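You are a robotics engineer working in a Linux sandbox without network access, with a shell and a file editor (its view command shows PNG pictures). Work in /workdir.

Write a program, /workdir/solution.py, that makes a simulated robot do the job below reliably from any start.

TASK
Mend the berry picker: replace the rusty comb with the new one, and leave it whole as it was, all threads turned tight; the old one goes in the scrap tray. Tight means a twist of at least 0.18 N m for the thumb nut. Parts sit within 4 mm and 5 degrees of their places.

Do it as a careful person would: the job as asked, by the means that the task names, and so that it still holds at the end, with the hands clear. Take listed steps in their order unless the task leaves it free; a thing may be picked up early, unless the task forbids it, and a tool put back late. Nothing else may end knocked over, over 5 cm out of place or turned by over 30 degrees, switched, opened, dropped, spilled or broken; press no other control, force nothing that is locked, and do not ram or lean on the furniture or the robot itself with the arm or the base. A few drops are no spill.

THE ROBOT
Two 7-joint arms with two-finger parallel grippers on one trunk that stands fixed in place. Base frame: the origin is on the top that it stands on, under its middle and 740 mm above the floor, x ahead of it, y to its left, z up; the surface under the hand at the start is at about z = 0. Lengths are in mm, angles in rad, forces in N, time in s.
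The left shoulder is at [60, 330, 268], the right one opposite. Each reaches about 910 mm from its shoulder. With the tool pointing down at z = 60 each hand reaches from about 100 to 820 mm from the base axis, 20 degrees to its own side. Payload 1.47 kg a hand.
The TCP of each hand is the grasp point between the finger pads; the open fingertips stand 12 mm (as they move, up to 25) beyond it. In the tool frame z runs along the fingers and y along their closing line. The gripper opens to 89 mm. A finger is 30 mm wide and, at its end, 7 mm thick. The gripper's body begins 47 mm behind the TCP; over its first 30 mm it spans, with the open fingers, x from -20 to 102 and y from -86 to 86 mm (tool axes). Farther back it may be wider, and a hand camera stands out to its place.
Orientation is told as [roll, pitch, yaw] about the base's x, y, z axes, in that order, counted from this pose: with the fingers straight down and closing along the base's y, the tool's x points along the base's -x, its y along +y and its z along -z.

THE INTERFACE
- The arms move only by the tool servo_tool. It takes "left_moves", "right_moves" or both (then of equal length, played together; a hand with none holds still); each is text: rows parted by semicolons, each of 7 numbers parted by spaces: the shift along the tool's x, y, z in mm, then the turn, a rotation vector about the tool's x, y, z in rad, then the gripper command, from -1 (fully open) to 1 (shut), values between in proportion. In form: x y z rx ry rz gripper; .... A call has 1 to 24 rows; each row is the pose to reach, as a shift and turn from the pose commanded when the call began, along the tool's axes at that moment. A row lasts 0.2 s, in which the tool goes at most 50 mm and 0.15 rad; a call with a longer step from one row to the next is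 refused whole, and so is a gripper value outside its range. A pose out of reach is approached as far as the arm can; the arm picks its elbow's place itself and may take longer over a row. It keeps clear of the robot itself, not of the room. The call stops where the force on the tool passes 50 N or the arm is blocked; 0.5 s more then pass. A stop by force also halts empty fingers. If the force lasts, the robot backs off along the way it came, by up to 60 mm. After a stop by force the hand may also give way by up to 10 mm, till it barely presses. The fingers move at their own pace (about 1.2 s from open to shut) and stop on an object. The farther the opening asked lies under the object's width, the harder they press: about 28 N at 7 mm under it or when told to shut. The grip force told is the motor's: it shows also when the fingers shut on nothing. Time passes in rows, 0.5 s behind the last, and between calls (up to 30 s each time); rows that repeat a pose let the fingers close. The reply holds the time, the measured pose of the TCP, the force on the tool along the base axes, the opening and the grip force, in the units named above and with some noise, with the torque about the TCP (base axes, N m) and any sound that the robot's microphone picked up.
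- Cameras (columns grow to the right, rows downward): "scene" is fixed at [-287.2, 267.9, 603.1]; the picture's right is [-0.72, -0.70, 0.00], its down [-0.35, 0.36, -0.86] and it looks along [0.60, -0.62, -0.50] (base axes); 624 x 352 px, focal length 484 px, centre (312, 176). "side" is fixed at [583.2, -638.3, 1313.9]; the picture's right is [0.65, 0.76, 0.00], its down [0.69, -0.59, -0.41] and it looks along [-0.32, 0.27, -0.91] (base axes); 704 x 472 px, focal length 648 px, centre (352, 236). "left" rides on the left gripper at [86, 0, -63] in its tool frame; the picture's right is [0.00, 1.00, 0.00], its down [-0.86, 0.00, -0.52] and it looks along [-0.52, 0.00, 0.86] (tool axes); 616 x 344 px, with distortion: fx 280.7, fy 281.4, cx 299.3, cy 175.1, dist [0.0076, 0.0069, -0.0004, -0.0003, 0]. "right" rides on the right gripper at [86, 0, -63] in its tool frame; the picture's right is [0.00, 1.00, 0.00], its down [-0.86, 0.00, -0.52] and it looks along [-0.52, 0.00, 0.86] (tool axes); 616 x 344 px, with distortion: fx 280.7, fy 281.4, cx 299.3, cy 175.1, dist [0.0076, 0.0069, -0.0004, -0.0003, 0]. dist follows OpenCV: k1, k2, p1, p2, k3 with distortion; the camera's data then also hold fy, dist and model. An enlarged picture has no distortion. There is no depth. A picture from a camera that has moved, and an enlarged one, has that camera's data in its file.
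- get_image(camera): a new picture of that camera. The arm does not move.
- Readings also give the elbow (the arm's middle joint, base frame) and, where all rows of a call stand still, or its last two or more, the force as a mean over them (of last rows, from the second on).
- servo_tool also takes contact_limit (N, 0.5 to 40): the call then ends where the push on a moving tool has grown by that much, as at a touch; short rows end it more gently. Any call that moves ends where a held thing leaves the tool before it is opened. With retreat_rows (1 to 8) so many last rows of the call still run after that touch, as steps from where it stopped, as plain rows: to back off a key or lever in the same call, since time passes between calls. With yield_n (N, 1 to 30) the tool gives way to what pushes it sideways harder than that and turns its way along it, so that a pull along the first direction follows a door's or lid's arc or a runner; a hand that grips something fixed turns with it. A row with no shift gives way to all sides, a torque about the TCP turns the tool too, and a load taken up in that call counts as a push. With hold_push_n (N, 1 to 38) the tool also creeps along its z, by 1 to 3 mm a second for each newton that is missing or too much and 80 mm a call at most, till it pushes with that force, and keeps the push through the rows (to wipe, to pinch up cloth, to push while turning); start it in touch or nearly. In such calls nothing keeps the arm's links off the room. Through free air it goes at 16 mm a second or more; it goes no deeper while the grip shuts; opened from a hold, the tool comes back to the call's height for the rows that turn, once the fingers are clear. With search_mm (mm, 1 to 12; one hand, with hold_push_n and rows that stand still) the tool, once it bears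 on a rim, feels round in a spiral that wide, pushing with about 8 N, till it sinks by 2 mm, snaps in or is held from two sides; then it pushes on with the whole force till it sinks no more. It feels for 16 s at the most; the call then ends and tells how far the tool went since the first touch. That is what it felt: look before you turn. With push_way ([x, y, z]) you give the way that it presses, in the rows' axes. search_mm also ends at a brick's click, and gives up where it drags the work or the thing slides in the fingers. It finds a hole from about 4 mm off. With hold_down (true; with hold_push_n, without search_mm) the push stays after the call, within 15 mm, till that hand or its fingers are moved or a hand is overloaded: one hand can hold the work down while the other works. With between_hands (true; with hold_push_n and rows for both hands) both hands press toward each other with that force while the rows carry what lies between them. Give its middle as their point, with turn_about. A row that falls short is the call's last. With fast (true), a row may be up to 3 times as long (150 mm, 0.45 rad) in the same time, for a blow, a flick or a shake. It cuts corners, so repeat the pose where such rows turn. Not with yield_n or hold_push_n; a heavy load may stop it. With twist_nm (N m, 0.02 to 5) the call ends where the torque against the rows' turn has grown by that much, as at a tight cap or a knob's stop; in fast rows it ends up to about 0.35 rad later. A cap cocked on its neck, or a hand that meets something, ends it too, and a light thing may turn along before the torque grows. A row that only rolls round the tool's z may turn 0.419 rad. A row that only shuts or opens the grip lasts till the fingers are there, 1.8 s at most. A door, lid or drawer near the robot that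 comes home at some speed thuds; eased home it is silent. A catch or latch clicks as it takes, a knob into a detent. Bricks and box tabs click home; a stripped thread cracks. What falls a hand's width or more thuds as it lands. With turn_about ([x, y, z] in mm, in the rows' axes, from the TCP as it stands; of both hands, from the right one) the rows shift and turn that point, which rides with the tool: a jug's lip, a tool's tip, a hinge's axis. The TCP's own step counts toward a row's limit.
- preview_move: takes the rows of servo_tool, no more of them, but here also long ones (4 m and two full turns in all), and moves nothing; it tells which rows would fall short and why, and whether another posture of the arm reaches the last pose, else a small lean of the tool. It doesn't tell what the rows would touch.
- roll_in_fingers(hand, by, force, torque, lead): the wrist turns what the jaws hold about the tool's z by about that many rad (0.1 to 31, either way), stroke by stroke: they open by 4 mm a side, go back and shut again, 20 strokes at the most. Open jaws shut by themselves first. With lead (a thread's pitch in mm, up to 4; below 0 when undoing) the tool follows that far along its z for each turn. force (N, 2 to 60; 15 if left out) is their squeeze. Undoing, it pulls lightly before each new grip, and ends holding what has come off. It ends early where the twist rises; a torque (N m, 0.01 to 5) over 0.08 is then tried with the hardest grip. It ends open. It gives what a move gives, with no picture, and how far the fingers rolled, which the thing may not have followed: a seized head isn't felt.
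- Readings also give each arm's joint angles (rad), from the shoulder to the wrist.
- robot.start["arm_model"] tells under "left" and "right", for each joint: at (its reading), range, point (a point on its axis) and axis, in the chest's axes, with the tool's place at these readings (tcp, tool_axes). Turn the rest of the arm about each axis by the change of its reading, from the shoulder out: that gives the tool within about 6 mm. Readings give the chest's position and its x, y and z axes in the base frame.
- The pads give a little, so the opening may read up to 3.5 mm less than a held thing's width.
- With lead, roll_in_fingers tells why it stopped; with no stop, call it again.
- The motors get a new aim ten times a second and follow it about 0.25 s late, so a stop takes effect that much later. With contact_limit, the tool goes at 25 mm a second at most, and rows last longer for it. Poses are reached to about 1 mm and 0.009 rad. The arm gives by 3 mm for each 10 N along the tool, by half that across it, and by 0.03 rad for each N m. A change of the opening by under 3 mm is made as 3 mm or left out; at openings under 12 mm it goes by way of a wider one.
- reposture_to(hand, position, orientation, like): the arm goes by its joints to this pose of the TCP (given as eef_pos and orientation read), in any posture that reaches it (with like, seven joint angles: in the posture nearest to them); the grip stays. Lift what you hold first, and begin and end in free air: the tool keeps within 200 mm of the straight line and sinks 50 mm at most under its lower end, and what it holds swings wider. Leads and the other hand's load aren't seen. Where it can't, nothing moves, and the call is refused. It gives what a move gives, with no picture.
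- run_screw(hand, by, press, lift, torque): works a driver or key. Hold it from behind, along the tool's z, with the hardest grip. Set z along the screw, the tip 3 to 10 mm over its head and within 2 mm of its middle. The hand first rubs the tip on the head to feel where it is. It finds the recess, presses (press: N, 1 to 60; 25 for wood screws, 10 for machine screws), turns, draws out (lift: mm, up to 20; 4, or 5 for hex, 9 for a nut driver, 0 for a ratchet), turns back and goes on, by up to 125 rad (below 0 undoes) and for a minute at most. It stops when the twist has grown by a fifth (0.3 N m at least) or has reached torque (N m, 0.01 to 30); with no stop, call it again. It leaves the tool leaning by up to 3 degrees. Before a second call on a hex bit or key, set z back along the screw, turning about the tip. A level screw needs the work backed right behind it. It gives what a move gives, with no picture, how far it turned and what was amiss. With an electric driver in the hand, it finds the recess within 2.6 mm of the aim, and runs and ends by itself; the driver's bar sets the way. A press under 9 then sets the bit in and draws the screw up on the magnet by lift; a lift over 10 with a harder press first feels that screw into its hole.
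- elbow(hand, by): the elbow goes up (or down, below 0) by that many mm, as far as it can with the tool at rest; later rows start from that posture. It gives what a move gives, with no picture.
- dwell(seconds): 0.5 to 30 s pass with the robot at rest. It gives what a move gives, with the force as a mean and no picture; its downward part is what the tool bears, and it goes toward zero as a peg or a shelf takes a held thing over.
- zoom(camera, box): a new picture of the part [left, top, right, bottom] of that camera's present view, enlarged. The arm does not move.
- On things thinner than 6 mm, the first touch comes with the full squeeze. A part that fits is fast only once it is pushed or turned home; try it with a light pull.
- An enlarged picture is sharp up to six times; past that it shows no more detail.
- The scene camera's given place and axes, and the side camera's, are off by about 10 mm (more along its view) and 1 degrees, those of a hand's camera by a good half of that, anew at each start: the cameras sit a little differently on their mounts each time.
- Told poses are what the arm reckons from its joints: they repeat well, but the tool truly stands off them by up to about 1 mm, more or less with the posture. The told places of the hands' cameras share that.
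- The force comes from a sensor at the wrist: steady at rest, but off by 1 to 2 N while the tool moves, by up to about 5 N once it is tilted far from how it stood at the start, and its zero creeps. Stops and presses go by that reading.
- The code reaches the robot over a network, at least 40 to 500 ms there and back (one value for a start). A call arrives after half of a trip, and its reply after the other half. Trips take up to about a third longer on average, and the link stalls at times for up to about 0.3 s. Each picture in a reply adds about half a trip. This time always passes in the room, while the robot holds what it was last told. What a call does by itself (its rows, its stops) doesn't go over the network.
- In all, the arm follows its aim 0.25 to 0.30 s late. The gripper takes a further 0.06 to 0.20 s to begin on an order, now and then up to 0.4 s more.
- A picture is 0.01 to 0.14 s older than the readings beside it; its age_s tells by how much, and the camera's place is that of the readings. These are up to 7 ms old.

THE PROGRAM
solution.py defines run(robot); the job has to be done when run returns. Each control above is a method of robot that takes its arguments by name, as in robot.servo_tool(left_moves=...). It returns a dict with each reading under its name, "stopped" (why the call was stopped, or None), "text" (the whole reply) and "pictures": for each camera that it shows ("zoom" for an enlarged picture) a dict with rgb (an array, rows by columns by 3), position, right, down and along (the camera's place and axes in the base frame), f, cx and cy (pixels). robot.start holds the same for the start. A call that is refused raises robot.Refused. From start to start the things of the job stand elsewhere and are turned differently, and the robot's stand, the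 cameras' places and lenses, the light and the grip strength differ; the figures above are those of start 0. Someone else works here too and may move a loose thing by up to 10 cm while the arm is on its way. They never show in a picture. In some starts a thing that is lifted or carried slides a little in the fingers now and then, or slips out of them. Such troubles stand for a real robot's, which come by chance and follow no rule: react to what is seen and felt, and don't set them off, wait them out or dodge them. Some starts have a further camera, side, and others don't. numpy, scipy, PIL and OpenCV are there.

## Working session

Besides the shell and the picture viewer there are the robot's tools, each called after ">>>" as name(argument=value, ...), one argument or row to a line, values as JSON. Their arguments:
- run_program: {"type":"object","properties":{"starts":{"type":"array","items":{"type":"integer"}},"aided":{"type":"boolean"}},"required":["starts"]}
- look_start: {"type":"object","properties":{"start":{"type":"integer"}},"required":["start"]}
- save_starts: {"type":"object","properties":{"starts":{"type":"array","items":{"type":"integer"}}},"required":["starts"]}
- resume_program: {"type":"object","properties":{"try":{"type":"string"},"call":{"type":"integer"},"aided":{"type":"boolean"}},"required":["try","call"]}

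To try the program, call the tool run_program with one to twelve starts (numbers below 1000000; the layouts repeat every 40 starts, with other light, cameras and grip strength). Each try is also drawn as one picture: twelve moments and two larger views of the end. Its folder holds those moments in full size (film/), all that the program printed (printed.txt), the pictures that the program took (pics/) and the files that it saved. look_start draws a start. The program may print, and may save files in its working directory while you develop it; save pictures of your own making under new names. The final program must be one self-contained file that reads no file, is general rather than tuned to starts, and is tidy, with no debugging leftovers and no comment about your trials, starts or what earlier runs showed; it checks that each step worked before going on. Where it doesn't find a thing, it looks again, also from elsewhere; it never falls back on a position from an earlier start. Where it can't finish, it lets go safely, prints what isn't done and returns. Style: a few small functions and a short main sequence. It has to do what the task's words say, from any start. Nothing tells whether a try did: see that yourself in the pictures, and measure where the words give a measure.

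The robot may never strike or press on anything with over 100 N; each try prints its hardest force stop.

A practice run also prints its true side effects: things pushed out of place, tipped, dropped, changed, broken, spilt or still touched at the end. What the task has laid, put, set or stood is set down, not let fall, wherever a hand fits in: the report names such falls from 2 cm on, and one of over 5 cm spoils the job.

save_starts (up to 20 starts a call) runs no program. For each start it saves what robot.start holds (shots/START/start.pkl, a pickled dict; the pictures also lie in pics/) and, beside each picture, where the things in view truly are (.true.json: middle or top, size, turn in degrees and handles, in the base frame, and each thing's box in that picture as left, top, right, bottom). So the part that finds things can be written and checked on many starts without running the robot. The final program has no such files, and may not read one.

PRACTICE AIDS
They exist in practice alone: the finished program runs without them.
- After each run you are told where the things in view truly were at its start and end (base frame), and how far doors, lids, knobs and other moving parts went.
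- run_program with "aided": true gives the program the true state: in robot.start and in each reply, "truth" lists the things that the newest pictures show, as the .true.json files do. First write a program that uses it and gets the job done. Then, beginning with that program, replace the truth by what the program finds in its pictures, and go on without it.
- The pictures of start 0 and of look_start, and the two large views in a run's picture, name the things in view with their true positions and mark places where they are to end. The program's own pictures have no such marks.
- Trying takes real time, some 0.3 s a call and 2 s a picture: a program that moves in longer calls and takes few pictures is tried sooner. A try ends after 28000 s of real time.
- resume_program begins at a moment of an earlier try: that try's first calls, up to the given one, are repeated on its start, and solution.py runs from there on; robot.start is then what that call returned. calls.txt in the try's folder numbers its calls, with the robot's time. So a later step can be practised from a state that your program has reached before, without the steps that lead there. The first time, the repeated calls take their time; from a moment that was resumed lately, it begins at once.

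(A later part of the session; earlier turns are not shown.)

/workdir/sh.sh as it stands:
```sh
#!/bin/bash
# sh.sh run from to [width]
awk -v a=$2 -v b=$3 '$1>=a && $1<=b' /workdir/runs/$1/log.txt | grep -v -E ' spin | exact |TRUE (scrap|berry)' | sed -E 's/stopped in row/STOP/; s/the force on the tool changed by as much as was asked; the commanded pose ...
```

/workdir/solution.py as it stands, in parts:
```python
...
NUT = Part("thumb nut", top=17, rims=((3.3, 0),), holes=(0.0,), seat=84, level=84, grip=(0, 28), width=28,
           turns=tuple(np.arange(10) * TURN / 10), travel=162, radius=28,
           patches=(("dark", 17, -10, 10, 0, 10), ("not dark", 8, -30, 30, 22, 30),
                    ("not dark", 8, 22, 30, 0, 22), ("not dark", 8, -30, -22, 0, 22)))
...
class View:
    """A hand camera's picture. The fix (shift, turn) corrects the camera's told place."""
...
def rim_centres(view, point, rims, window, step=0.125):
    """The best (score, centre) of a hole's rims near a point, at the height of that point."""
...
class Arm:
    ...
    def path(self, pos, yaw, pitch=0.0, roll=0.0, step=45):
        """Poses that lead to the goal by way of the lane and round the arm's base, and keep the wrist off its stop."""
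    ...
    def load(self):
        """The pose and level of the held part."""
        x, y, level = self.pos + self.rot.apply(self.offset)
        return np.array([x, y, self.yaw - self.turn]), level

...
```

>>> run_program(
  starts=[43,75,46,47,52,53,55,57,59,64,66,67],
  aided=true,
)

```text
start 43: the program ran to its end; ended at 1578 s after 693 calls; force stops 0; side effects: none; picture: runs/030_start43/film.png
truly, at the start (base frame, mm): new comb middle [214.0, 70.0, 7.0], turned 89.0 degrees; picker hood middle [265.0, 250.0, 51.0], turned -90.0 degrees; picker handle middle [267.0, 250.0, 106.0], turned -90.0 degrees; thumb nut middle [220.0, 296.0, 92.0], turned -90.0 degrees; thumb nut middle [220.0, 204.0, 92.0], turned -90.0 degrees; rusty comb middle [178.0, 250.0, 19.0], turned -90.0 degrees; scrap tray top [179.0, -188.0, 4.0], turned -96.0 degrees; picker leaflet middle [537.0, 115.0, 133.0], turned -102.0 degrees; picker sole middle [265.0, 250.0, 49.0], turned -90.0 degrees
truly, at the end (base frame, mm): new comb middle [178.0, 251.0, 19.0], turned -89.0 degrees; picker hood middle [263.0, 252.0, 51.0], turned -90.0 degrees; picker handle middle [265.0, 252.0, 106.0], turned -90.0 degrees; thumb nut middle [219.0, 297.0, 92.0], turned 101.0 degrees; thumb nut middle [219.0, 205.0, 92.0], turned 102.0 degrees; rusty comb middle [178.0, -188.0, 11.0], turned -97.0 degrees; scrap tray top [179.0, -188.0, 4.0], turned -96.0 degrees; picker sole middle [264.0, 251.0, 49.0], turned -90.0 degrees; picker leaflet middle [537.0, 115.0, 133.0], turned -102.0 degrees
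The picker is mended.

start 75: the program ran to its end; ended at 355 s after 175 calls; force stops 0; side effects: none; picture: runs/030_start75/film.png
truly, at the start (base frame, mm): new comb middle [181.0, 65.0, 7.0], turned 99.0 degrees; picker hood middle [265.0, 250.0, 51.0], turned -90.0 degrees; picker handle middle [267.0, 250.0, 106.0], turned -90.0 degrees; thumb nut middle [220.0, 296.0, 92.0], turned -90.0 degrees; thumb nut middle [220.0, 204.0, 92.0], turned -90.0 degrees; rusty comb middle [178.0, 250.0, 19.0], turned -90.0 degrees; scrap tray top [262.0, -174.0, 4.0], turned -101.0 degrees; picker leaflet middle [519.0, 108.0, 133.0], turned -100.0 degrees; picker sole middle [265.0, 250.0, 49.0], turned -90.0 degrees; scrap tray middle [262.0, -174.0, 11.0], turned -101.0 degrees; berry punnet middle [620.0, 550.0, 35.0], turned -90.0 degrees
truly, at the end (base frame, mm): new comb middle [181.0, 65.0, 7.0], turned 99.0 degrees; picker hood middle [266.0, 249.0, 51.0], turned 90.0 degrees; picker handle middle [264.0, 249.0, 106.0], turned 90.0 degrees; thumb nut middle [311.0, 203.0, 92.0], turned 90.0 degrees; thumb nut middle [384.0, -459.0, 9.0], turned 41.0 degrees; rusty comb middle [353.0, 248.0, 19.0], turned 90.0 degrees; scrap tray top [262.0, -174.0, 4.0], turned -101.0 degrees; picker sole middle [266.0, 249.0, 49.0], turned 90.0 degrees; picker leaflet middle [519.0, 108.0, 133.0], turned -100.0 degrees
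Stopped: the right hand did not get to [331. 295. 300.]. Not done: remove (thumb nut), remove (thumb nut), remove (handle), remove (hood), scrap (rusty comb), fit (new comb), fit (hood), fit (handle), fit (thumb nut), fit (thumb nut), turn_round (picker)

start 46: the program ran to its end; ended at 299 s after 166 calls; force stops 0; side effects: none; picture: runs/030_start46/film.png
truly, at the start (base frame, mm): new comb middle [389.0, 100.0, 7.0], turned -81.0 degrees; picker hood middle [265.0, 250.0, 51.0], turned -90.0 degrees; picker handle middle [267.0, 250.0, 106.0], turned -90.0 degrees; thumb nut middle [220.0, 296.0, 92.0], turned -90.0 degrees; thumb nut middle [220.0, 204.0, 92.0], turned -90.0 degrees; rusty comb middle [178.0, 250.0, 19.0], turned -90.0 degrees; scrap tray top [212.0, -120.0, 4.0], turned -105.0 degrees; picker leaflet middle [608.0, 179.0, 133.0], turned -93.0 degrees; picker sole middle [265.0, 250.0, 49.0], turned -90.0 degrees; berry punnet middle [620.0, 550.0, 35.0], turned -90.0 degrees; scrap tray middle [212.0, -120.0, 11.0], turned -105.0 degrees
truly, at the end (base frame, mm): new comb middle [389.0, 100.0, 7.0], turned -81.0 degrees; picker hood middle [266.0, 249.0, 51.0], turned 90.0 degrees; picker handle middle [264.0, 249.0, 106.0], turned 90.0 degrees; thumb nut middle [311.0, 203.0, 92.0], turned 90.0 degrees; thumb nut middle [272.0, 209.0, 82.0], turned 151.0 degrees; rusty comb middle [353.0, 248.0, 19.0], turned 90.0 degrees; scrap tray top [212.0, -120.0, 4.0], turned -105.0 degrees; picker sole middle [266.0, 249.0, 49.0], turned 90.0 degrees; picker leaflet middle [608.0, 179.0, 133.0], turned -93.0 degrees
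Stopped: the right hand did not get to [331. 294. 300.]. Not done: remove (thumb nut), remove (thumb nut), remove (handle), remove (hood), scrap (rusty comb), fit (new comb), fit (hood), fit (handle), fit (thumb nut), fit (thumb nut), turn_round (picker)

start 47: the program ran to its end; ended at 1656 s after 837 calls; force stops 0; side effects: bp sole was pushed out of place; picture: runs/030_start47/film.png
truly, at the start (base frame, mm): new comb middle [226.0, 70.0, 7.0], turned 140.0 degrees; picker hood middle [265.0, 250.0, 51.0], turned -90.0 degrees; picker handle middle [267.0, 250.0, 106.0], turned -90.0 degrees; thumb nut middle [220.0, 296.0, 92.0], turned -90.0 degrees; thumb nut middle [220.0, 204.0, 92.0], turned -90.0 degrees; rusty comb middle [178.0, 250.0, 19.0], turned -90.0 degrees; scrap tray top [316.0, -179.0, 4.0], turned -57.0 degrees; picker leaflet middle [563.0, 149.0, 133.0], turned -91.0 degrees; picker sole middle [265.0, 250.0, 49.0], turned -90.0 degrees; scrap tray middle [316.0, -179.0, 11.0], turned -57.0 degrees
truly, at the end (base frame, mm): new comb middle [354.0, 67.0, 19.0], turned -116.0 degrees; picker hood middle [431.0, 28.0, 51.0], turned -115.0 degrees; picker handle middle [432.0, 28.0, 106.0], turned -116.0 degrees; thumb nut middle [274.0, 75.0, 9.0], turned -67.0 degrees; thumb nut middle [371.0, 7.0, 92.0], turned 87.0 degrees; rusty comb middle [323.0, -178.0, 11.0], turned 120.0 degrees; scrap tray top [316.0, -179.0, 4.0], turned -57.0 degrees; picker sole middle [431.0, 29.0, 49.0], turned -116.0 degrees; picker leaflet middle [604.0, 156.0, 133.0], turned -83.0 degrees; scrap tray middle [316.0, -179.0, 11.0], turned -57.0 degrees
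Stopped: there is no room for the thumb nut. Not done: fit (thumb nut), turn_round (picker)

start 52: the program ran to its end; ended at 1838 s after 1049 calls; force stops 0; side effects: none; picture: runs/030_start52/film.png
truly, at the start (base frame, mm): new comb middle [172.0, 83.0, 7.0], turned 106.0 degrees; picker hood middle [265.0, 250.0, 51.0], turned -90.0 degrees; picker handle middle [267.0, 250.0, 106.0], turned -90.0 degrees; thumb nut middle [220.0, 296.0, 92.0], turned -90.0 degrees; thumb nut middle [220.0, 204.0, 92.0], turned -90.0 degrees; rusty comb middle [178.0, 250.0, 19.0], turned -90.0 degrees; scrap tray top [266.0, -190.0, 4.0], turned -114.0 degrees; picker leaflet middle [562.0, 154.0, 133.0], turned -100.0 degrees; berry punnet middle [620.0, 550.0, 35.0], turned -90.0 degrees; picker sole middle [265.0, 250.0, 49.0], turned -90.0 degrees; scrap tray middle [266.0, -190.0, 11.0], turned -114.0 degrees
truly, at the end (base frame, mm): new comb middle [171.0, 82.0, 7.0], turned 105.0 degrees; picker hood middle [265.0, 249.0, 51.0], turned 90.0 degrees; picker handle middle [214.0, -2.0, 32.0], turned -121.0 degrees; thumb nut middle [315.0, -408.0, 9.0], turned -100.0 degrees; thumb nut middle [390.0, -375.0, 9.0], turned -95.0 degrees; rusty comb middle [352.0, 249.0, 19.0], turned 90.0 degrees; scrap tray top [266.0, -191.0, 4.0], turned -114.0 degrees; picker sole middle [265.0, 249.0, 49.0], turned 90.0 degrees; picker leaflet middle [562.0, 154.0, 133.0], turned -100.0 degrees
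Stopped: the handle is not to be found within reach. Not done: remove (handle), remove (hood), scrap (rusty comb), fit (new comb), fit (hood), fit (handle), fit (thumb nut), fit (thumb nut), turn_round (picker)

start 53: the program ran to its end; ended at 297 s after 166 calls; force stops 0; side effects: none; picture: runs/030_start53/film.png
truly, at the start (base frame, mm): new comb middle [307.0, 81.0, 7.0], turned -33.0 degrees; picker hood middle [265.0, 250.0, 51.0], turned -90.0 degrees; picker handle middle [267.0, 250.0, 106.0], turned -90.0 degrees; thumb nut middle [220.0, 296.0, 92.0], turned -90.0 degrees; thumb nut middle [220.0, 204.0, 92.0], turned -90.0 degrees; rusty comb middle [178.0, 250.0, 19.0], turned -90.0 degrees; scrap tray top [228.0, -137.0, 4.0], turned -98.0 degrees; picker leaflet middle [557.0, 112.0, 133.0], turned -99.0 degrees; scrap tray middle [228.0, -137.0, 11.0], turned -98.0 degrees; picker sole middle [265.0, 250.0, 49.0], turned -90.0 degrees; berry punnet middle [620.0, 550.0, 35.0], turned -90.0 degrees
truly, at the end (base frame, mm): new comb middle [307.0, 81.0, 7.0], turned -33.0 degrees; picker hood middle [266.0, 249.0, 51.0], turned 90.0 degrees; picker handle middle [264.0, 249.0, 106.0], turned 90.0 degrees; thumb nut middle [311.0, 203.0, 92.0], turned 90.0 degrees; thumb nut middle [269.0, -4.0, 9.0], turned 170.0 degrees; rusty comb middle [353.0, 249.0, 19.0], turned 90.0 degrees; scrap tray top [228.0, -137.0, 4.0], turned -98.0 degrees; picker sole middle [266.0, 249.0, 49.0], turned 90.0 degrees; picker leaflet middle [557.0, 112.0, 133.0], turned -99.0 degrees
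Stopped: the right hand did not get to [331. 295. 300.]. Not done: remove (thumb nut), remove (thumb nut), remove (handle), remove (hood), scrap (rusty comb), fit (new comb), fit (hood), fit (handle), fit (thumb nut), fit (thumb nut), turn_round (picker)

start 55: the program ran to its end; ended at 3495 s after 2354 calls; force stops 0; side effects: none; picture: runs/030_start55/film.png
truly, at the start (base frame, mm): new comb middle [294.0, -286.0, 7.0], turned -100.0 degrees; picker hood middle [215.0, -100.0, 51.0], turned -90.0 degrees; picker handle middle [217.0, -100.0, 106.0], turned -90.0 degrees; thumb nut middle [170.0, -54.0, 92.0], turned -90.0 degrees; thumb nut middle [170.0, -146.0, 92.0], turned -90.0 degrees; rusty comb middle [128.0, -100.0, 19.0], turned -90.0 degrees; scrap tray top [299.0, -480.0, 4.0], turned -112.0 degrees; picker leaflet middle [534.0, -265.0, 133.0], turned -87.0 degrees; berry punnet middle [570.0, 200.0, 35.0], turned -90.0 degrees; picker sole middle [215.0, -100.0, 49.0], turned -90.0 degrees; scrap tray middle [299.0, -480.0, 11.0], turned -112.0 degrees; berry punnet middle [570.0, -700.0, 35.0], turned -90.0 degrees
truly, at the end (base frame, mm): new comb middle [130.0, -100.0, 16.0], turned -90.0 degrees; picker hood middle [180.0, -13.0, 65.0], turned -72.0 degrees; picker handle middle [379.0, 40.0, 32.0], turned -57.0 degrees; thumb nut middle [372.0, 162.0, 9.0], turned 31.0 degrees; thumb nut middle [311.0, 143.0, 9.0], turned -21.0 degrees; rusty comb middle [296.0, -481.0, 11.0], turned -113.0 degrees; scrap tray top [299.0, -480.0, 4.0], turned -112.0 degrees; picker sole middle [216.0, -100.0, 49.0], turned -90.0 degrees
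Stopped: the hood is not to be found within reach. Not done: fit (hood), fit (handle), fit (thumb nut), fit (thumb nut)

start 57: the program ran to its end; ended at 775 s after 464 calls; force stops 0; side effects: bp sole was pushed out of place; picture: runs/030_start57/film.png
truly, at the start (base frame, mm): new comb middle [195.0, -277.0, 7.0], turned -20.0 degrees; picker hood middle [215.0, -100.0, 51.0], turned -90.0 degrees; picker handle middle [217.0, -100.0, 106.0], turned -90.0 degrees; thumb nut middle [170.0, -54.0, 92.0], turned -90.0 degrees; thumb nut middle [170.0, -146.0, 92.0], turned -90.0 degrees; rusty comb middle [128.0, -100.0, 19.0], turned -90.0 degrees; scrap tray top [152.0, -534.0, 4.0], turned -59.0 degrees; picker leaflet middle [512.0, -239.0, 133.0], turned -93.0 degrees; berry punnet middle [570.0, 200.0, 35.0], turned -90.0 degrees; picker sole middle [215.0, -100.0, 49.0], turned -90.0 degrees; scrap tray middle [152.0, -534.0, 11.0], turned -59.0 degrees; berry punnet middle [570.0, -700.0, 35.0], turned -90.0 degrees
truly, at the end (base frame, mm): new comb middle [194.0, -280.0, 7.0], turned -19.0 degrees; picker hood middle [193.0, 94.0, 39.0], turned -75.0 degrees; picker handle middle [378.0, 57.0, 32.0], turned -55.0 degrees; thumb nut middle [365.0, 183.0, 9.0], turned 15.0 degrees; thumb nut middle [306.0, 158.0, 9.0], turned 26.0 degrees; rusty comb middle [150.0, -528.0, 11.0], turned -150.0 degrees; scrap tray top [152.0, -534.0, 4.0], turned -59.0 degrees; picker sole middle [179.0, -70.0, 59.0], turned -133.0 degrees; picker leaflet middle [512.0, -239.0, 133.0], turned -93.0 degrees
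Stopped: the studs are not to be seen. Not done: fit (new comb), fit (hood), fit (handle), fit (thumb nut), fit (thumb nut)

start 59: the program ran to its end; ended at 5959 s after 7226 calls; force stops 0; side effects: none; picture: runs/030_start59/film.png
truly, at the start (base frame, mm): new comb middle [237.0, -278.0, 7.0], turned 33.0 degrees; picker hood middle [215.0, -100.0, 51.0], turned -90.0 degrees; picker handle middle [217.0, -100.0, 106.0], turned -90.0 degrees; thumb nut middle [170.0, -54.0, 92.0], turned -90.0 degrees; thumb nut middle [170.0, -146.0, 92.0], turned -90.0 degrees; rusty comb middle [128.0, -100.0, 19.0], turned -90.0 degrees; scrap tray top [176.0, -534.0, 4.0], turned -122.0 degrees; picker leaflet middle [543.0, -286.0, 133.0], turned -86.0 degrees; picker sole middle [215.0, -100.0, 49.0], turned -90.0 degrees; scrap tray middle [176.0, -534.0, 11.0], turned -122.0 degrees; berry punnet middle [570.0, -700.0, 35.0], turned -90.0 degrees; berry punnet middle [570.0, 200.0, 35.0], turned -90.0 degrees
truly, at the end (base frame, mm): new comb middle [130.0, -130.0, 25.0], turned -90.0 degrees; picker hood middle [215.0, -127.0, 57.0], turned -89.0 degrees; picker handle middle [218.0, -122.0, 112.0], turned -90.0 degrees; thumb nut middle [171.0, -168.0, 103.0], turned -57.0 degrees; thumb nut middle [219.0, -94.0, 86.0], turned 28.0 degrees; rusty comb middle [172.0, -531.0, 11.0], turned -120.0 degrees; scrap tray top [176.0, -534.0, 4.0], turned -122.0 degrees; picker sole middle [216.0, -127.0, 55.0], turned -90.0 degrees; picker leaflet middle [543.0, -286.0, 133.0], turned -86.0 degrees
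Stopped: something is in the way at the thumb nut. Not done: fit (thumb nut)

start 64: the program ran to its end; ended at 1456 s after 834 calls; force stops 0; side effects: none; picture: runs/030_start64/film.png
truly, at the start (base frame, mm): new comb middle [248.0, -267.0, 7.0], turned -67.0 degrees; picker hood middle [215.0, -100.0, 51.0], turned -90.0 degrees; picker handle middle [217.0, -100.0, 106.0], turned -90.0 degrees; thumb nut middle [170.0, -54.0, 92.0], turned -90.0 degrees; thumb nut middle [170.0, -146.0, 92.0], turned -90.0 degrees; rusty comb middle [128.0, -100.0, 19.0], turned -90.0 degrees; scrap tray top [222.0, -529.0, 4.0], turned -89.0 degrees; picker leaflet middle [467.0, -263.0, 133.0], turned -83.0 degrees; berry punnet middle [570.0, 200.0, 35.0], turned -90.0 degrees; picker sole middle [215.0, -100.0, 49.0], turned -90.0 degrees; scrap tray middle [222.0, -529.0, 11.0], turned -89.0 degrees; berry punnet middle [570.0, -700.0, 35.0], turned -90.0 degrees
truly, at the end (base frame, mm): new comb middle [129.0, -100.0, 19.0], turned -89.0 degrees; picker hood middle [216.0, -101.0, 51.0], turned -89.0 degrees; picker handle middle [218.0, -100.0, 106.0], turned -89.0 degrees; thumb nut middle [170.0, -54.0, 92.0], turned -25.0 degrees; thumb nut middle [171.0, -146.0, 92.0], turned -46.0 degrees; rusty comb middle [219.0, -528.0, 11.0], turned -90.0 degrees; scrap tray top [222.0, -529.0, 4.0], turned -89.0 degrees; picker sole middle [215.0, -100.0, 49.0], turned -89.0 degrees; picker leaflet middle [467.0, -263.0, 133.0], turned -83.0 degrees
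The picker is mended.

start 66: the program ran to its end; ended at 180 s after 151 calls; force stops 0; side effects: none; picture: runs/030_start66/film.png
truly, at the start (base frame, mm): new comb middle [269.0, -283.0, 7.0], turned -128.0 degrees; picker hood middle [215.0, -100.0, 51.0], turned -90.0 degrees; picker handle middle [217.0, -100.0, 106.0], turned -90.0 degrees; thumb nut middle [170.0, -54.0, 92.0], turned -90.0 degrees; thumb nut middle [170.0, -146.0, 92.0], turned -90.0 degrees; rusty comb middle [128.0, -100.0, 19.0], turned -90.0 degrees; scrap tray top [208.0, -527.0, 4.0], turned -106.0 degrees; picker sole middle [215.0, -100.0, 49.0], turned -90.0 degrees; picker leaflet middle [539.0, -187.0, 133.0], turned -94.0 degrees; scrap tray middle [208.0, -527.0, 11.0], turned -106.0 degrees
truly, at the end (base frame, mm): new comb middle [269.0, -283.0, 7.0], turned -128.0 degrees; picker hood middle [215.0, -100.0, 51.0], turned -90.0 degrees; picker handle middle [217.0, -100.0, 106.0], turned -90.0 degrees; thumb nut middle [170.0, -54.0, 92.0], turned -90.0 degrees; thumb nut middle [170.0, -146.0, 92.0], turned -90.0 degrees; rusty comb middle [128.0, -100.0, 19.0], turned -90.0 degrees; scrap tray top [208.0, -527.0, 4.0], turned -106.0 degrees; little birch middle [275.0, 915.0, 56.0], turned -90.0 degrees; pole sleeve middle [175.0, 850.0, 23.0], turned -90.0 degrees
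Stopped: the picker is not to be found. Not done: remove (thumb nut), remove (thumb nut), remove (handle), remove (hood), scrap (rusty comb), fit (new comb), fit (hood), fit (handle), fit (thumb nut), fit (thumb nut)

start 67: the program ran to its end; ended at 1303 s after 587 calls; force stops 0; side effects: none; picture: runs/030_start67/film.png
truly, at the start (base frame, mm): new comb middle [238.0, -298.0, 7.0], turned -160.0 degrees; picker hood middle [215.0, -100.0, 51.0], turned -90.0 degrees; picker handle middle [217.0, -100.0, 106.0], turned -90.0 degrees; thumb nut middle [170.0, -54.0, 92.0], turned -90.0 degrees; thumb nut middle [170.0, -146.0, 92.0], turned -90.0 degrees; rusty comb middle [128.0, -100.0, 19.0], turned -90.0 degrees; scrap tray top [219.0, -503.0, 4.0], turned -95.0 degrees; picker leaflet middle [468.0, -319.0, 133.0], turned -101.0 degrees; berry punnet middle [570.0, 200.0, 35.0], turned -90.0 degrees; scrap tray middle [219.0, -503.0, 11.0], turned -95.0 degrees; berry punnet middle [570.0, -700.0, 35.0], turned -90.0 degrees; picker sole middle [215.0, -100.0, 49.0], turned -90.0 degrees
truly, at the end (base frame, mm): new comb middle [129.0, -101.0, 19.0], turned -89.0 degrees; picker hood middle [216.0, -100.0, 51.0], turned -90.0 degrees; picker handle middle [218.0, -99.0, 106.0], turned -90.0 degrees; thumb nut middle [170.0, -54.0, 92.0], turned -99.0 degrees; thumb nut middle [171.0, -146.0, 92.0], turned -61.0 degrees; rusty comb middle [217.0, -504.0, 11.0], turned -90.0 degrees; scrap tray top [219.0, -503.0, 4.0], turned -95.0 degrees; picker sole middle [215.0, -100.0, 49.0], turned -90.0 degrees; picker leaflet middle [468.0, -319.0, 133.0], turned -101.0 degrees
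The picker is mended.
```

```bash
cd /workdir; for s in 43 75 46 47 52 53 55 57 59 64 66 67; do echo "== $s"; grep -E 'TROUBLE|DROP' runs/030_start$s/log.txt | sed -E 's/\[[-0-9., ]+\] \[[-0-9., ]+\] F\[.*//; s/, / /g; s/ +/ /g; s/\. / /g' | awk '{k=$0; sub(/^ ?[0-9]+ [0-9.]+ /,"",k); if(k!=p)print; p=k}' | cut -c1-110 | head -12; done; ./sh.sh 030_start66 1 70 200 | grep -v TRUE | head -30
```

```text
== 43
== 75
 141 307.2 DROP thumb nut [ 432 -416 112.] from studs [ 121 -666.]
 143 310.4 TROUBLE the thumb nut has slipped out 
 148 322.4 TROUBLE the right hand did not get to [331 295 300.] 
== 46
 133 261.0 DROP thumb nut [271 202 162.] from studs [-40 -46.]
 135 263.8 TROUBLE the right hand did not get to [ 408 -175 190.] 
 139 271.1 TROUBLE the right hand did not get to [331 294 300.] 
== 47
 557 1115.6 DROP thumb nut [270 145 162.] from studs [ -41 -104.]
 559 1118.5 TROUBLE the right hand did not get to [311 203 190.] 
 646 1260.7 TROUBLE there is no room for the thumb nut 
== 52
 214 463.7 TROUBLE the handle has slipped out 
 352 673.7 TROUBLE the right hand did not get to [ 430 -251 195.] 
 469 859.0 TROUBLE the handle is not to be found within reach 
== 53
 133 260.8 DROP thumb nut [269 36 162.] from studs [ -41 -214.]
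 135 263.4 TROUBLE the right hand did not get to [ 436 -405 190.] 
 139 271.4 TROUBLE the right hand did not get to [331 295 300.] 
== 55
 166 423.6 DROP handle [338 13 41.] from studs [167 114.]
 168 426.5 TROUBLE the handle has slipped out 
 300 622.5 TROUBLE the rusty comb has slipped out 
 392 767.8 DROP new comb [ 171 -101 106.] from studs [0 0.]
 394 770.7 TROUBLE the left hand did not get to [ 170 -102 135.] 
 464 865.1 TROUBLE the hood did not go onto the studs 
 517 937.3 DROP hood [164 -76 120.] from studs [-7 24.]
 519 940.2 TROUBLE the left hand did not get to [ 212 -100 209.] 
 827 1356.1 TROUBLE the hood is not to be found within reach 
== 57
 335 635.6 TROUBLE the new comb has slipped out 
 353 657.6 TROUBLE the studs are not to be seen 
== 59
 81 224.6 DROP thumb nut [ 184 -124 162.] from studs [ 13 -24.]
 83 227.9 TROUBLE the left hand did not get to [320 105 190.] 
 430 894.0 DROP handle [ 172 -101 100.] from studs [0 0.]
 432 897.2 TROUBLE the left hand did not get to [ 202 -101 172.] 
 461 947.8 DROP thumb nut [213 -79 162.] from studs [41 21.]
 463 951.1 TROUBLE the left hand did not get to [ 172 -146 190.] 
1482 1915.9 TROUBLE the thumb nut is not to be found within reach 
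1603 2120.1 DROP thumb nut [ 171 -146 136.] from studs [ 1 -46.]
1605 2123.3 TROUBLE the left hand did not get to a height of 190 
2455 2779.6 TROUBLE something is in the way at the thumb nut 
== 64
 312 597.4 DROP new comb [171 -98 106.] from studs [ 0 -0.]
 314 600.1 TROUBLE the left hand did not get to [170 -99 137.] 
== 66
== 67
 456 878.6 DROP thumb nut [ 172 -146 134.] from studs [ 0 -46.]
 458 881.7 TROUBLE the left hand did not get to [ 171 -146 134.] 
 9 16.8 lookout picker [(0.92 [186.0 -108.0 0.0] 0.0)]
 33 37.4 holes picker 0.35 [[0.33 0.29] [0.33 0.24]] None None
 33 37.4 holes picker 0.35 [[0.28 0.26] [0.28 0.27]] None None
 33 37.4 holes picker 0.35 [[0.28 0.24] [0.31 0.28]] None None
 33 37.4 holes picker 0.35 [[0.33 0.3] [0.34 0.25]] None None
 33 37.4 holes picker 0.35 [[0.29 0.26] [0.31 0.27]] None None
 33 37.4 holes picker 0.35 [[0.19 0.19] [0.24 0.21]] None None
 37 46.0 lookout picker [(0.92 [186.0 -102.0 0.13] 0.0) (0.55 [243.0 -171.0 1.44] 0.0)]
 61 67.4 holes picker 0.35 [[0.33 0.27] [0.33 0.27]] None None
 61 67.4 holes picker 0.35 [[0.27 0.26] [0.26 0.24]] None None
 61 67.4 holes picker 0.35 [[0.28 0.27] [0.29 0.21]] None None
 61 67.4 holes picker 0.35 [[0.32 0.24] [0.34 0.25]] None None
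 61 67.4 holes picker 0.35 [[0.31 0.26] [0.31 0.3]] None None
 61 67.4 holes picker 0.35 [[0.23 0.21] [0.24 0.21]] None None
 65 76.0 lookout picker [(0.64 [192.0 -81.0 0.0] 0.0) (0.6 [231.0 -150.0 1.18] 0.0)]
 69 81.5 lookout picker [(0.6 [174.0 -87.0 0.26] 0.0)]
```

```bash
cd /workdir; echo == 57; ./sh.sh 030_start57 312 353 190 | grep -v -E ' stop .*STOP'; echo == 47; ./sh.sh 030_start47 556 615 170 | grep -v -E ' stop .*STOP|TRUE (new|picker h)'
```

```text
== 57
 312 607.1 TRUE new comb (127.0 -115.0 97.0) -90.0 56
 313 608.0 TRUE new comb (127.0 -115.0 91.0) -90.0 56
 315 609.8 TRUE new comb (128.0 -116.0 91.0) -90.0 56
 319 615.2 TRUE new comb (128.0 -115.0 82.0) -90.0 56
 319 615.2 feel 122.5 True [167.7 -100.4 122.3] [0.0 -0.006 1.568] F[-0.1 -0.3 -1.6] w32.4 g27.9 
 320 617.0 TRUE new comb (127.0 -115.0 73.0) -88.0 47
 320 617.0 TRUE picker sole (180.0 -72.0 59.0) -131.0 0
 321 618.0 TRUE new comb (128.0 -113.0 73.0) -88.0 47
 321 618.0 TRUE picker sole (180.0 -71.0 59.0) -132.0 0
 321 618.0 feel 53.0 False [168.0 -100.9 112.2] [0.0 -0.007 1.571] F[0.3 -0.6 -1.6] w32.4 g27.8 
 322 619.6 TRUE new comb (127.0 -113.0 91.0) -88.0 47
 322 619.6 feel 130.0 True [167.2 -100.8 129.9] [0.0 -0.007 1.571] F[0.1 -0.4 -1.5] w32.4 g27.9 
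 323 620.5 TRUE new comb (127.0 -113.0 112.0) -88.0 47
 323 620.5 TRUE picker sole (179.0 -70.0 59.0) -133.0 0
 327 622.6 holes new comb 0.47 [[0.2 0.2] [0.25 0.22]] None None
 328 625.4 TRUE new comb (205.0 -281.0 112.0) -19.0 47
 332 627.5 holes new comb 0.47 [[0.19 0.18] [0.19 0.18]] None None
 333 633.2 TRUE new comb (197.0 -278.0 23.0) -19.0 14
 334 634.5 TRUE new comb (194.0 -280.0 7.0) -19.0 0
 335 635.6 feel 41.0 False [207.6 -238.5 40.8] [0.007 -0.002 2.778] F[0.1 -0.3 0.1] w0.0 g23.3 
 335 635.6 TROUBLE the new comb has slipped out [207.6 -238.5 40.8] [0.007 -0.002 2.778] F[0.1 -0.3 0.1] w0.0 g23.3 
 340 645.1 on studs new comb [(0.96 [36.44 -136.51 1.18]) (0.84 [57.44 -193.51 5.9]) (0.76 [27.44 -223.51 5.11]) (0.69 [-20.56 -196.51 3.54])]
 341 645.1 way new comb 1.57 0
 345 653.1 holes studs 0.35 [[0.25 0.23] [0.23 0.23]] None None
 349 655.2 holes studs 0.35 [[0.28 0.26] [0.25 0.24]] None None
 353 657.6 holes studs 0.35 [[0.22 0.21] [0.28 0.24]] None None
 353 657.6 TROUBLE the studs are not to be seen [167.6 -50.7 190.1] [0.002 -0.005 1.565] F[0.0 -0.3 -0.1] w41.2 g0.0 
== 47
 556 1112.5 holes thumb nut 0.77 [[0.77 0.21]] [[-0.12 0.12]] 0.0
 556 1112.5 in hand thumb nut [[0.1 -0.14 0.0]] [374.4 16.3 190.1] [-0.002 0.003 -1.729] F[0.2 -0.6 0.5] w27.9 g28.5 
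 557 1115.6 TRUE thumb nut (271.0 149.0 9.0) -20.0 0
 557 1115.6 SOUND ['heard: thud']
 557 1115.6 DROP thumb nut [270. 145. 162.] from studs [ -41. -104.]
 559 1118.5 TROUBLE the right hand did not get to [311. 203. 190.] [310.5 204.2 190.5] [0.005 0.002 -1.564] F[0.2 -0.4 0.3] w0.0 g22.7 
 564 1125.7 on studs thumb nut [(0.97 [1.44 90.44 3.14]) (0.93 [-1.56 -41.56 3.14]) (0.84 [-130.56 -59.56 3.14]) (0.84 [85.44 9.44 3.14])]
 568 1130.5 holes studs 0.63 [[0.77 0.16] [0.52 0.27]] [[-0.12 0.25] [-0.25 0.0]] 92.25
 569 1130.5 way thumb nut 0.63 0
 571 1134.9 feel 190.0 True [311.5 204.5 190.1] [-0.003 0.004 -2.508] F[0.2 -0.2 0.5] w48.1 g0.0 
 573 1136.1 holes thumb nut 0.35 [[0.24 0.22]] None None
 578 1142.1 lookout thumb nut [(0.98 [294.0 330.0 0.0] 0.0) (0.98 [273.0 150.0 0.0] 0.0) (0.94 [309.0 303.0 0.0] 68) (0.92 [291.0 150.0 0.0] 68)]
 579 1142.1 way thumb nut 4.4 0
 581 1148.0 feel 190.0 True [293.6 330.8 190.6] [0.004 0.0 -1.887] F[-0.2 0.6 1.1] w48.5 g0.0 
 583 1149.3 holes thumb nut 0.35 [[0.16 0.16]] None None
 585 1150.6 way thumb nut 3.14 0
 587 1155.0 feel 190.0 True [274.0 150.5 189.7] [-0.001 -0.003 -3.141] F[0.0 -0.8 0.4] w48.5 g0.0 
 589 1156.2 holes thumb nut 0.80 [[0.8 0.18]] [[-1.62 -1.0]] 0.0
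 592 1164.0 feel 78.0 False [271.7 148.8 88.9] [-0.007 0.004 3.136] F[0.8 -0.6 1.3] w48.5 g0.0 
 594 1165.5 way thumb nut 4.4 0
 597 1171.3 feel 206 True [308.3 303.7 204.2] [-0.002 -0.007 -1.883] F[0.9 -0.5 0.5] w48.5 g0.0 
 599 1172.5 holes thumb nut 0.39 [[0.39 0.24]] [[-1.5 -15.88]] 0.0
 601 1177.9 feel 146 True [307.6 287.5 145.8] [0.002 0.0 -1.885] F[0.3 -0.3 0.8] w48.5 g0.1 
 603 1179.1 holes thumb nut 0.38 [[0.38 0.33]] [[-1.38 -2.75]] 0.0
 603 1179.1 rise thumb nut 68 19.0
 607 1190.1 feel 28 False [311.0 297.6 125.2] [0.002 0.0 -1.885] F[0.1 -0.4 1.0] w0.0 g22.6 
 613 1200.0 feel 112.2 True [310.9 297.5 112.2] [0.002 0.0 -1.883] F[0.1 -0.2 0.8] w43.1 g0.1 
 614 1201.8 grasp thumb nut [311.0 297.4 112.1] [0.002 0.0 -1.885] F[0.5 -0.3 1.0] w28.3 g27.8 
 615 1203.3 TRUE thumb nut (311.0 295.0 169.0) -81.0 34
 615 1203.3 TRUE picker sole (268.0 292.0 104.0) 79.0 34
```

```bash
cd /workdir; cat dev/zm.py; ls runs/030_start66/*.pkl | head -20; ls runs/030_start66/pics | head -8
```

```text
import sys,pickle,cv2,numpy as np
# zm.py out cols size files : plan views round the expected point
out,cols,size=sys.argv[1],int(sys.argv[2]),int(sys.argv[3]); T=[]
for f in sys.argv[4:]:
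    d=pickle.load(open(f,'rb')); im=d['pic']['rgb'][...,::-1]
    h,w=im.shape[:2]; s=size/max(h,w); im=cv2.resize(im,None,fx=s,fy=s,interpolation=cv2.INTER_AREA)
    t=np.zeros((size,size,3),np.uint8); t[:im.shape[0],:im.shape[1]]=im[:size,:size]
    l=(d['point']-d['eye'])@d['axes']; p=(l[:2]/l[2]*d['pic']['f']+[d['pic']['cx'],d['pic']['cy']])*s
    cv2.drawMarker(t,(int(p[0]),int(p[1])),(0,255,0),0,8)
    cv2.putText(t,f.split('runs/')[-1].replace('start','s')[:-4],(3,12),0,.4,(0,255,255),1); T.append(t)
while len(T)%cols: T.append(0*T[0])
cv2.imwrite(out,np.vstack([np.hstack(T[i:i+cols]) for i in range(0,len(T),cols)]))
runs/030_start66/z0009.pkl
runs/030_start66/z0012.pkl
runs/030_start66/z0013.pkl
runs/030_start66/z0016.pkl
runs/030_start66/z0017.pkl
runs/030_start66/z0020.pkl
runs/030_start66/z0021.pkl
runs/030_start66/z0024.pkl
runs/030_start66/z0025.pkl
runs/030_start66/z0028.pkl
runs/030_start66/z0029.pkl
runs/030_start66/z0032.pkl
runs/030_start66/z0033.pkl
runs/030_start66/z0037.pkl
runs/030_start66/z0040.pkl
runs/030_start66/z0041.pkl
runs/030_start66/z0044.pkl
runs/030_start66/z0045.pkl
runs/030_start66/z0048.pkl
runs/030_start66/z0049.pkl
000_left.json
000_left.png
000_right.json
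000_right.png
000_scene.json
000_scene.png
000_side.json
000_side.png
```

```bash
cd /workdir; python3 dev/zm.py /tmp/m.png 5 260 $(ls runs/030_start66/z00{09,12,13,16,17,20,21,24,25,28,29,32,33,37}.pkl); echo == 57; ./sh.sh 030_start57 286 312 190 | grep -v -E ' stop .*STOP'; grep -E ' fix ' runs/030_start57/log.txt
```

```text
== 57
 286 577.0 holes new comb 0.79 [[0.85 0.26] [0.73 0.25]] [[2.12 -3.12] [4.88 5.25]] 91.93
 288 583.0 feel 81.0 True [207.1 -238.7 81.0] [0.002 -0.005 2.782] F[-0.1 -0.7 0.2] w52.4 g0.1 
 291 584.1 holes new comb 0.74 [[0.78 0.18] [0.7 0.17]] [[0.0 -0.25] [0.12 -0.38]] 91.84
 291 584.1 rise new comb 0.0 -0.25
 298 593.1 feel 31.0 True [207.3 -238.9 31.9] [0.002 -0.005 2.782] F[0.2 -0.8 -0.1] w47.6 g0.0 
 299 594.7 TRUE new comb (194.0 -278.0 7.0) -21.0 0
 299 594.7 grasp new comb [207.3 -239.0 31.9] [0.002 -0.005 2.78] F[-0.1 -0.7 -0.1] w32.0 g28.3 
 300 596.4 TRUE new comb (201.0 -279.0 112.0) -22.0 34
 301 597.4 TRUE new comb (201.0 -278.0 112.0) -22.0 34
 304 598.5 holes new comb 0.47 [[0.32 0.26] [0.19 0.17]] None None
 305 600.3 TRUE new comb (212.0 -142.0 112.0) -16.0 38
 305 600.3 TRUE picker sole (212.0 -102.0 61.0) -93.0 4
 306 602.9 TRUE new comb (173.0 -116.0 111.0) -90.0 56
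 306 602.9 TRUE picker sole (183.0 -80.0 59.0) -129.0 0
 307 604.0 TRUE new comb (127.0 -116.0 111.0) -90.0 56
 307 604.0 TRUE picker sole (182.0 -78.0 59.0) -130.0 0
 308 605.0 TRUE new comb (128.0 -116.0 111.0) -89.0 56
 311 606.1 holes new comb 0.47 [[0.25 0.21] [0.3 0.23]] None None
 312 607.1 TRUE new comb (127.0 -115.0 97.0) -90.0 56
  33   38.7   fix 6 [-1.88 -5.94 -7.33] [-3.5  1.7  9.3] worst [0.16 0.19 0.28] [ 168.48 -146.62  101.02  168.8   -54.7   100.96]
  33   38.7   fix 6 [-1.93 -5.89 -7.31] [-3.3  1.6 10.3] worst [0.15 0.16 0.22] [ 168.44 -146.6   101.01  168.88  -54.73  100.97]
 228  482.2   fix 6 [-5.2  -1.2   2.25] [11.1  2.9 -3.3] worst [0.17 0.17 0.19] [ 168.76 -146.52   97.06  168.34  -54.54   96.97]
 228  482.2   fix 6 [-5.28 -1.2   2.34] [11.1  3.1 -2.6] worst [0.17 0.21 0.22] [ 168.69 -146.45   97.07  168.3   -54.53   96.96]
```

View /tmp/m.png

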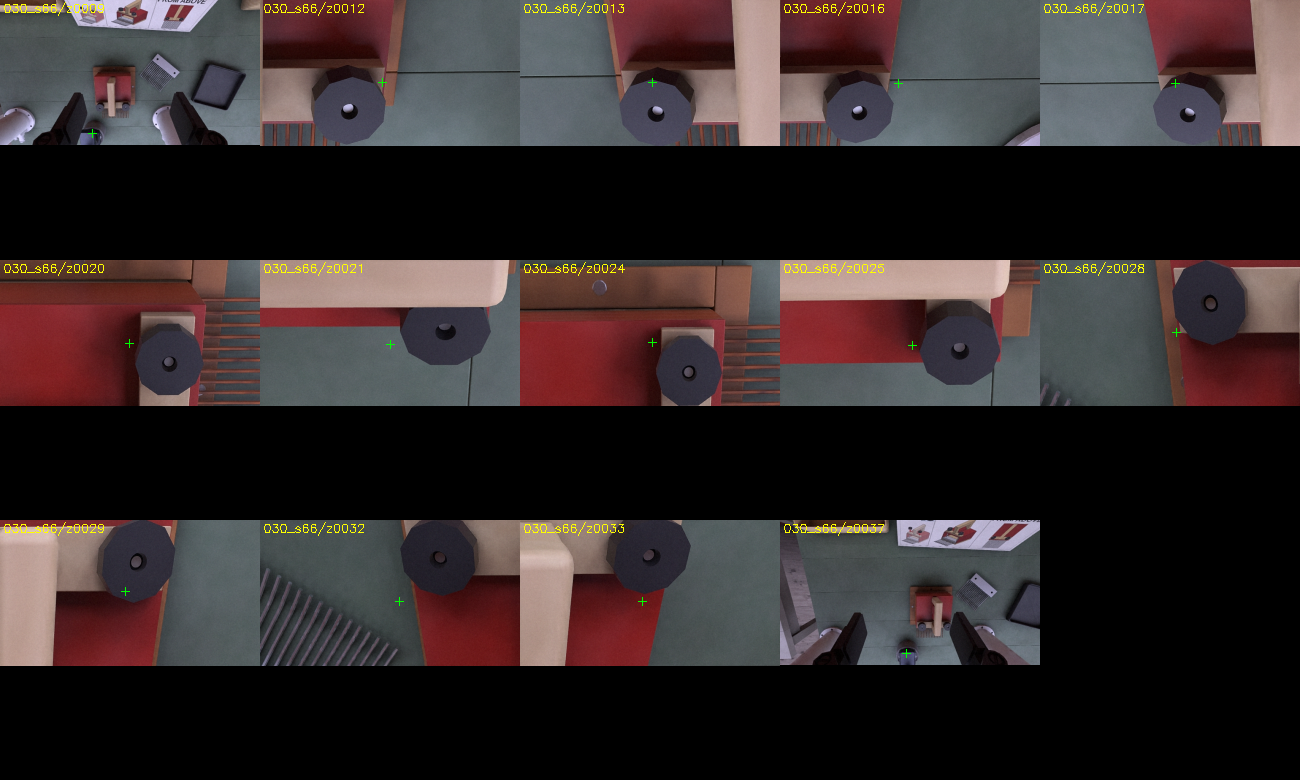

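```bash
cd /tmp; cat > /tmp/t66.py <<'E'
import sys; sys.path.insert(0,'/workdir')
import solution as S, numpy as np, pickle
for n in (12,13,16,17,20,21,24,25,28,29,32,33):
    d=pickle.load(open('/workdir/runs/030_start66/z%04d.pkl'%n,'rb')); v=S.View(d['pic'],np.zeros(6)); p=d['point']
    t=np.array([170,-100+(46 if p[1]>-108 else -46),101.])
    print(n,p, [(round(float(s),2),(c-t)[:2].round(1).tolist()) for s,c in S.rim_centres(v,p,S.NUT.rims,20)[:2]], [(round(float(s),2),(c-t)[:2].round(1).tolist()) for s,c in S.rim_centres(v,t,S.NUT.rims,8)[:2]], d['pic']['rgb'].shape, round(d['pic']['f']))
E
python3 t66.py; cd /workdir; echo == 52; ./sh.sh 030_start52 206 262 170 | grep -v -E ' stop .*STOP|TRUE (new|thumb|rusty|picker so)' | head -40; echo == 55;  ./sh.sh 030_start55 286 301 170 | grep -v -E ' stop .*STOP'
```

```text
12 [ 186. -154.  101.] [(0.33, [5.4, 2.4]), (0.29, [-1.6, 17.4])] [(0.33, [5.4, 2.4]), (0.18, [2.2, -6.9])] (346, 616, 3) 1500
13 [186. -62. 101.] [(0.33, [4.6, -8.0]), (0.24, [-3.0, -25.6])] [(0.34, [4.6, -8.0]), (0.18, [-3.6, -2.4])] (346, 616, 3) 1500
16 [ 186. -154.  101.] [(0.28, [5.2, 4.0]), (0.26, [-10.0, 6.4])] [(0.28, [5.2, 4.0]), (0.2, [-10.1, 6.4])] (346, 616, 3) 967
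17 [186. -62. 101.] [(0.28, [4.5, -10.5]), (0.27, [13.9, -21.4])] [(0.28, [4.5, -10.5]), (0.17, [6.2, -1.6])] (346, 616, 3) 967
20 [ 186. -154.  101.] [(0.28, [1.9, -0.5]), (0.24, [9.1, -13.8])] [(0.27, [1.9, -0.5]), (0.25, [9.1, 12.6])] (346, 616, 3) 1099
21 [186. -62. 101.] [(0.31, [1.2, -12.9]), (0.28, [16.9, -17.6])] [(0.31, [1.0, -13.0]), (0.21, [-6.8, -7.4])] (346, 616, 3) 1805
24 [ 186. -154.  101.] [(0.33, [1.6, 3.4]), (0.3, [8.6, 17.1])] [(0.33, [1.6, 3.4]), (0.26, [-13.2, -2.8])] (346, 616, 3) 1293
25 [186. -62. 101.] [(0.34, [0.9, -6.1]), (0.25, [9.0, -19.1])] [(0.34, [0.9, -6.1]), (0.22, [-14.0, 6.2])] (346, 616, 3) 1915
28 [ 186. -154.  101.] [(0.29, [7.6, 4.8]), (0.26, [6.6, 4.5])] [(0.28, [7.6, 4.8]), (0.25, [6.6, 4.5])] (346, 616, 3) 1274
29 [186. -62. 101.] [(0.31, [7.0, -4.9]), (0.27, [6.1, -4.8])] [(0.31, [7.0, -4.9]), (0.27, [6.1, -4.8])] (346, 616, 3) 1258
32 [ 186. -154.  101.] [(0.19, [-0.4, -1.6]), (0.19, [23.1, -30.4])] [(0.2, [-12.1, 0.2]), (0.2, [-0.4, -1.6])] (346, 616, 3) 948
33 [186. -62. 101.] [(0.24, [1.6, -8.4]), (0.21, [10.1, -8.1])] [(0.24, [1.6, -8.4]), (0.21, [10.1, -8.1])] (346, 616, 3) 957
== 52
 207 457.1 feel 146.0 True [278.6 248.6 146.0] [0.002 0.002 3.138] F[-1.2 -1.0 -0.2] w36.4 g0.0 
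 208 458.7 grasp handle [278.7 248.6 146.1] [0.0 0.002 3.138] F[-1.1 -0.9 0.0] w22.0 g27.4 
 209 460.7 TRUE picker handle (264.0 248.0 131.0) 90.0 0
 209 460.7 feel 171.0 True [279.0 248.3 171.1] [0.0 0.002 3.138] F[-1.3 -0.7 -0.9] w22.0 g27.8 
 210 461.5 TRUE picker handle (263.0 248.0 126.0) 92.0 4
 211 462.6 TRUE picker handle (261.0 253.0 114.0) 91.0 14
 214 463.7 holes handle 0.47 [[0.34 0.26] [0.41 0.33]] None None
 214 463.7 TROUBLE the handle has slipped out [279.5 248.4 192.1] [0.002 0.002 3.138] F[-0.9 -0.6 -0.2] w0.0 g22.9 
 219 468.8 on studs handle [(0.92 [-6.2 3.6 -0.13]) (0.79 [-30.2 33.6 2.1]) (0.77 [-90.2 12.6 1.7]) (0.73 [-93.2 9.6 -1.57])]
 220 468.8 way handle 0.0 0
 222 475.5 feel 190.0 True [279.5 247.2 190.0] [0.0 0.0 3.138] F[-1.0 -0.7 -0.3] w41.9 g0.0 
 225 476.6 holes handle 0.35 [[0.26 0.26] [0.26 0.25]] None None
 230 481.8 lookout handle [(0.91 [291.0 288.0 3.14] 0.0) (0.86 [306.0 261.0 3.14] 68) (0.82 [264.0 318.0 5.11] 0.0) (0.79 [180.0 297.0 4.84] 0.0)]
 231 481.8 way handle 0.0 0
 233 490.6 feel 190.0 True [261.5 287.7 189.1] [0.002 -0.002 -3.142] F[-1.2 -0.7 -0.6] w42.5 g0.0 
 236 491.6 holes handle 0.35 [[0.24 0.23] [0.21 0.19]] None None
 238 492.8 way handle 0.0 0
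 240 495.1 feel 250 True [275.7 261.3 249.4] [0.0 -0.002 -3.142] F[-0.9 -0.3 -0.5] w42.5 g0.1 
 243 496.2 holes handle 0.40 [[0.54 0.5] [0.43 0.17]] [[0.25 -10.0] [-1.38 -16.75]] 98.76
 245 499.4 feel 190 True [276.0 247.7 190.6] [0.002 0.005 3.127] F[-1.2 -0.6 -0.3] w42.5 g0.0 
 248 500.4 holes handle 0.35 [[0.4 0.27] [0.41 0.4]] None None
 253 506.5 lookout handle [(0.75 [213.0 306.0 4.84] 68) (0.74 [300.0 309.0 2.88] 0.0) (0.71 [174.0 360.0 4.84] 0.0) (0.71 [279.0 306.0 0.26] 0.0)]
 257 514.7 lookout handle []
 261 522.8 lookout handle [(0.61 [36.0 -345.0 1.7] 0.0) (0.59 [39.0 -321.0 4.32] 0.0) (0.58 [81.0 -339.0 1.7] 68) (0.58 [36.0 -339.0 4.97] 0.0)]
== 55
 286 603.2 TRUE rusty comb (131.0 -101.0 106.0) -90.0 1
 286 603.2 feel 130.0 True [172.3 -100.3 130.3] [0.0 0.002 -1.572] F[0.4 -0.7 -1.0] w32.1 g27.4 
 287 604.1 TRUE rusty comb (130.0 -101.0 127.0) -90.0 1
 288 605.3 TRUE rusty comb (130.0 -101.0 126.0) -90.0 1
 291 606.5 holes rusty comb 0.73 [[0.75 0.3] [0.72 0.27]] [[0.0 -0.62] [0.38 -0.62]] 92.0
 291 606.5 in hand rusty comb [[-0.62 0.0 0.0] [-0.62 0.38 0.0]] [171.3 -100.7 151.2] [0.0 0.0 -1.572] F[0.2 -0.7 -1.3] w32.1 g27.4 
 293 611.4 TRUE rusty comb (296.0 -481.0 125.0) -112.0 1
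 294 612.6 TRUE rusty comb (295.0 -481.0 125.0) -112.0 1
 297 613.8 holes rusty comb 0.72 [[0.74 0.19] [0.7 0.2]] [[-0.25 0.25] [-0.25 0.38]] 92.12
 297 613.8 in hand rusty comb [[0.14 -0.33 0.0] [0.25 -0.37 0.0]] [333.9 -496.1 149.7] [-0.007 0.0 -1.958] F[0.3 -0.5 -1.1] w32.1 g28.3 
 298 619.9 TRUE rusty comb (296.0 -481.0 33.0) -112.0 1
 299 621.3 TRUE rusty comb (291.0 -478.0 11.0) -113.0 0
 300 622.5 feel 45.0 False [335.0 -496.4 44.9] [-0.007 0.0 -1.958] F[0.4 -0.7 0.5] w0.0 g19.6 
 300 622.5 TROUBLE the rusty comb has slipped out [335.0 -496.4 44.9] [-0.007 0.0 -1.958] F[0.4 -0.7 0.5] w0.0 g19.6 
```

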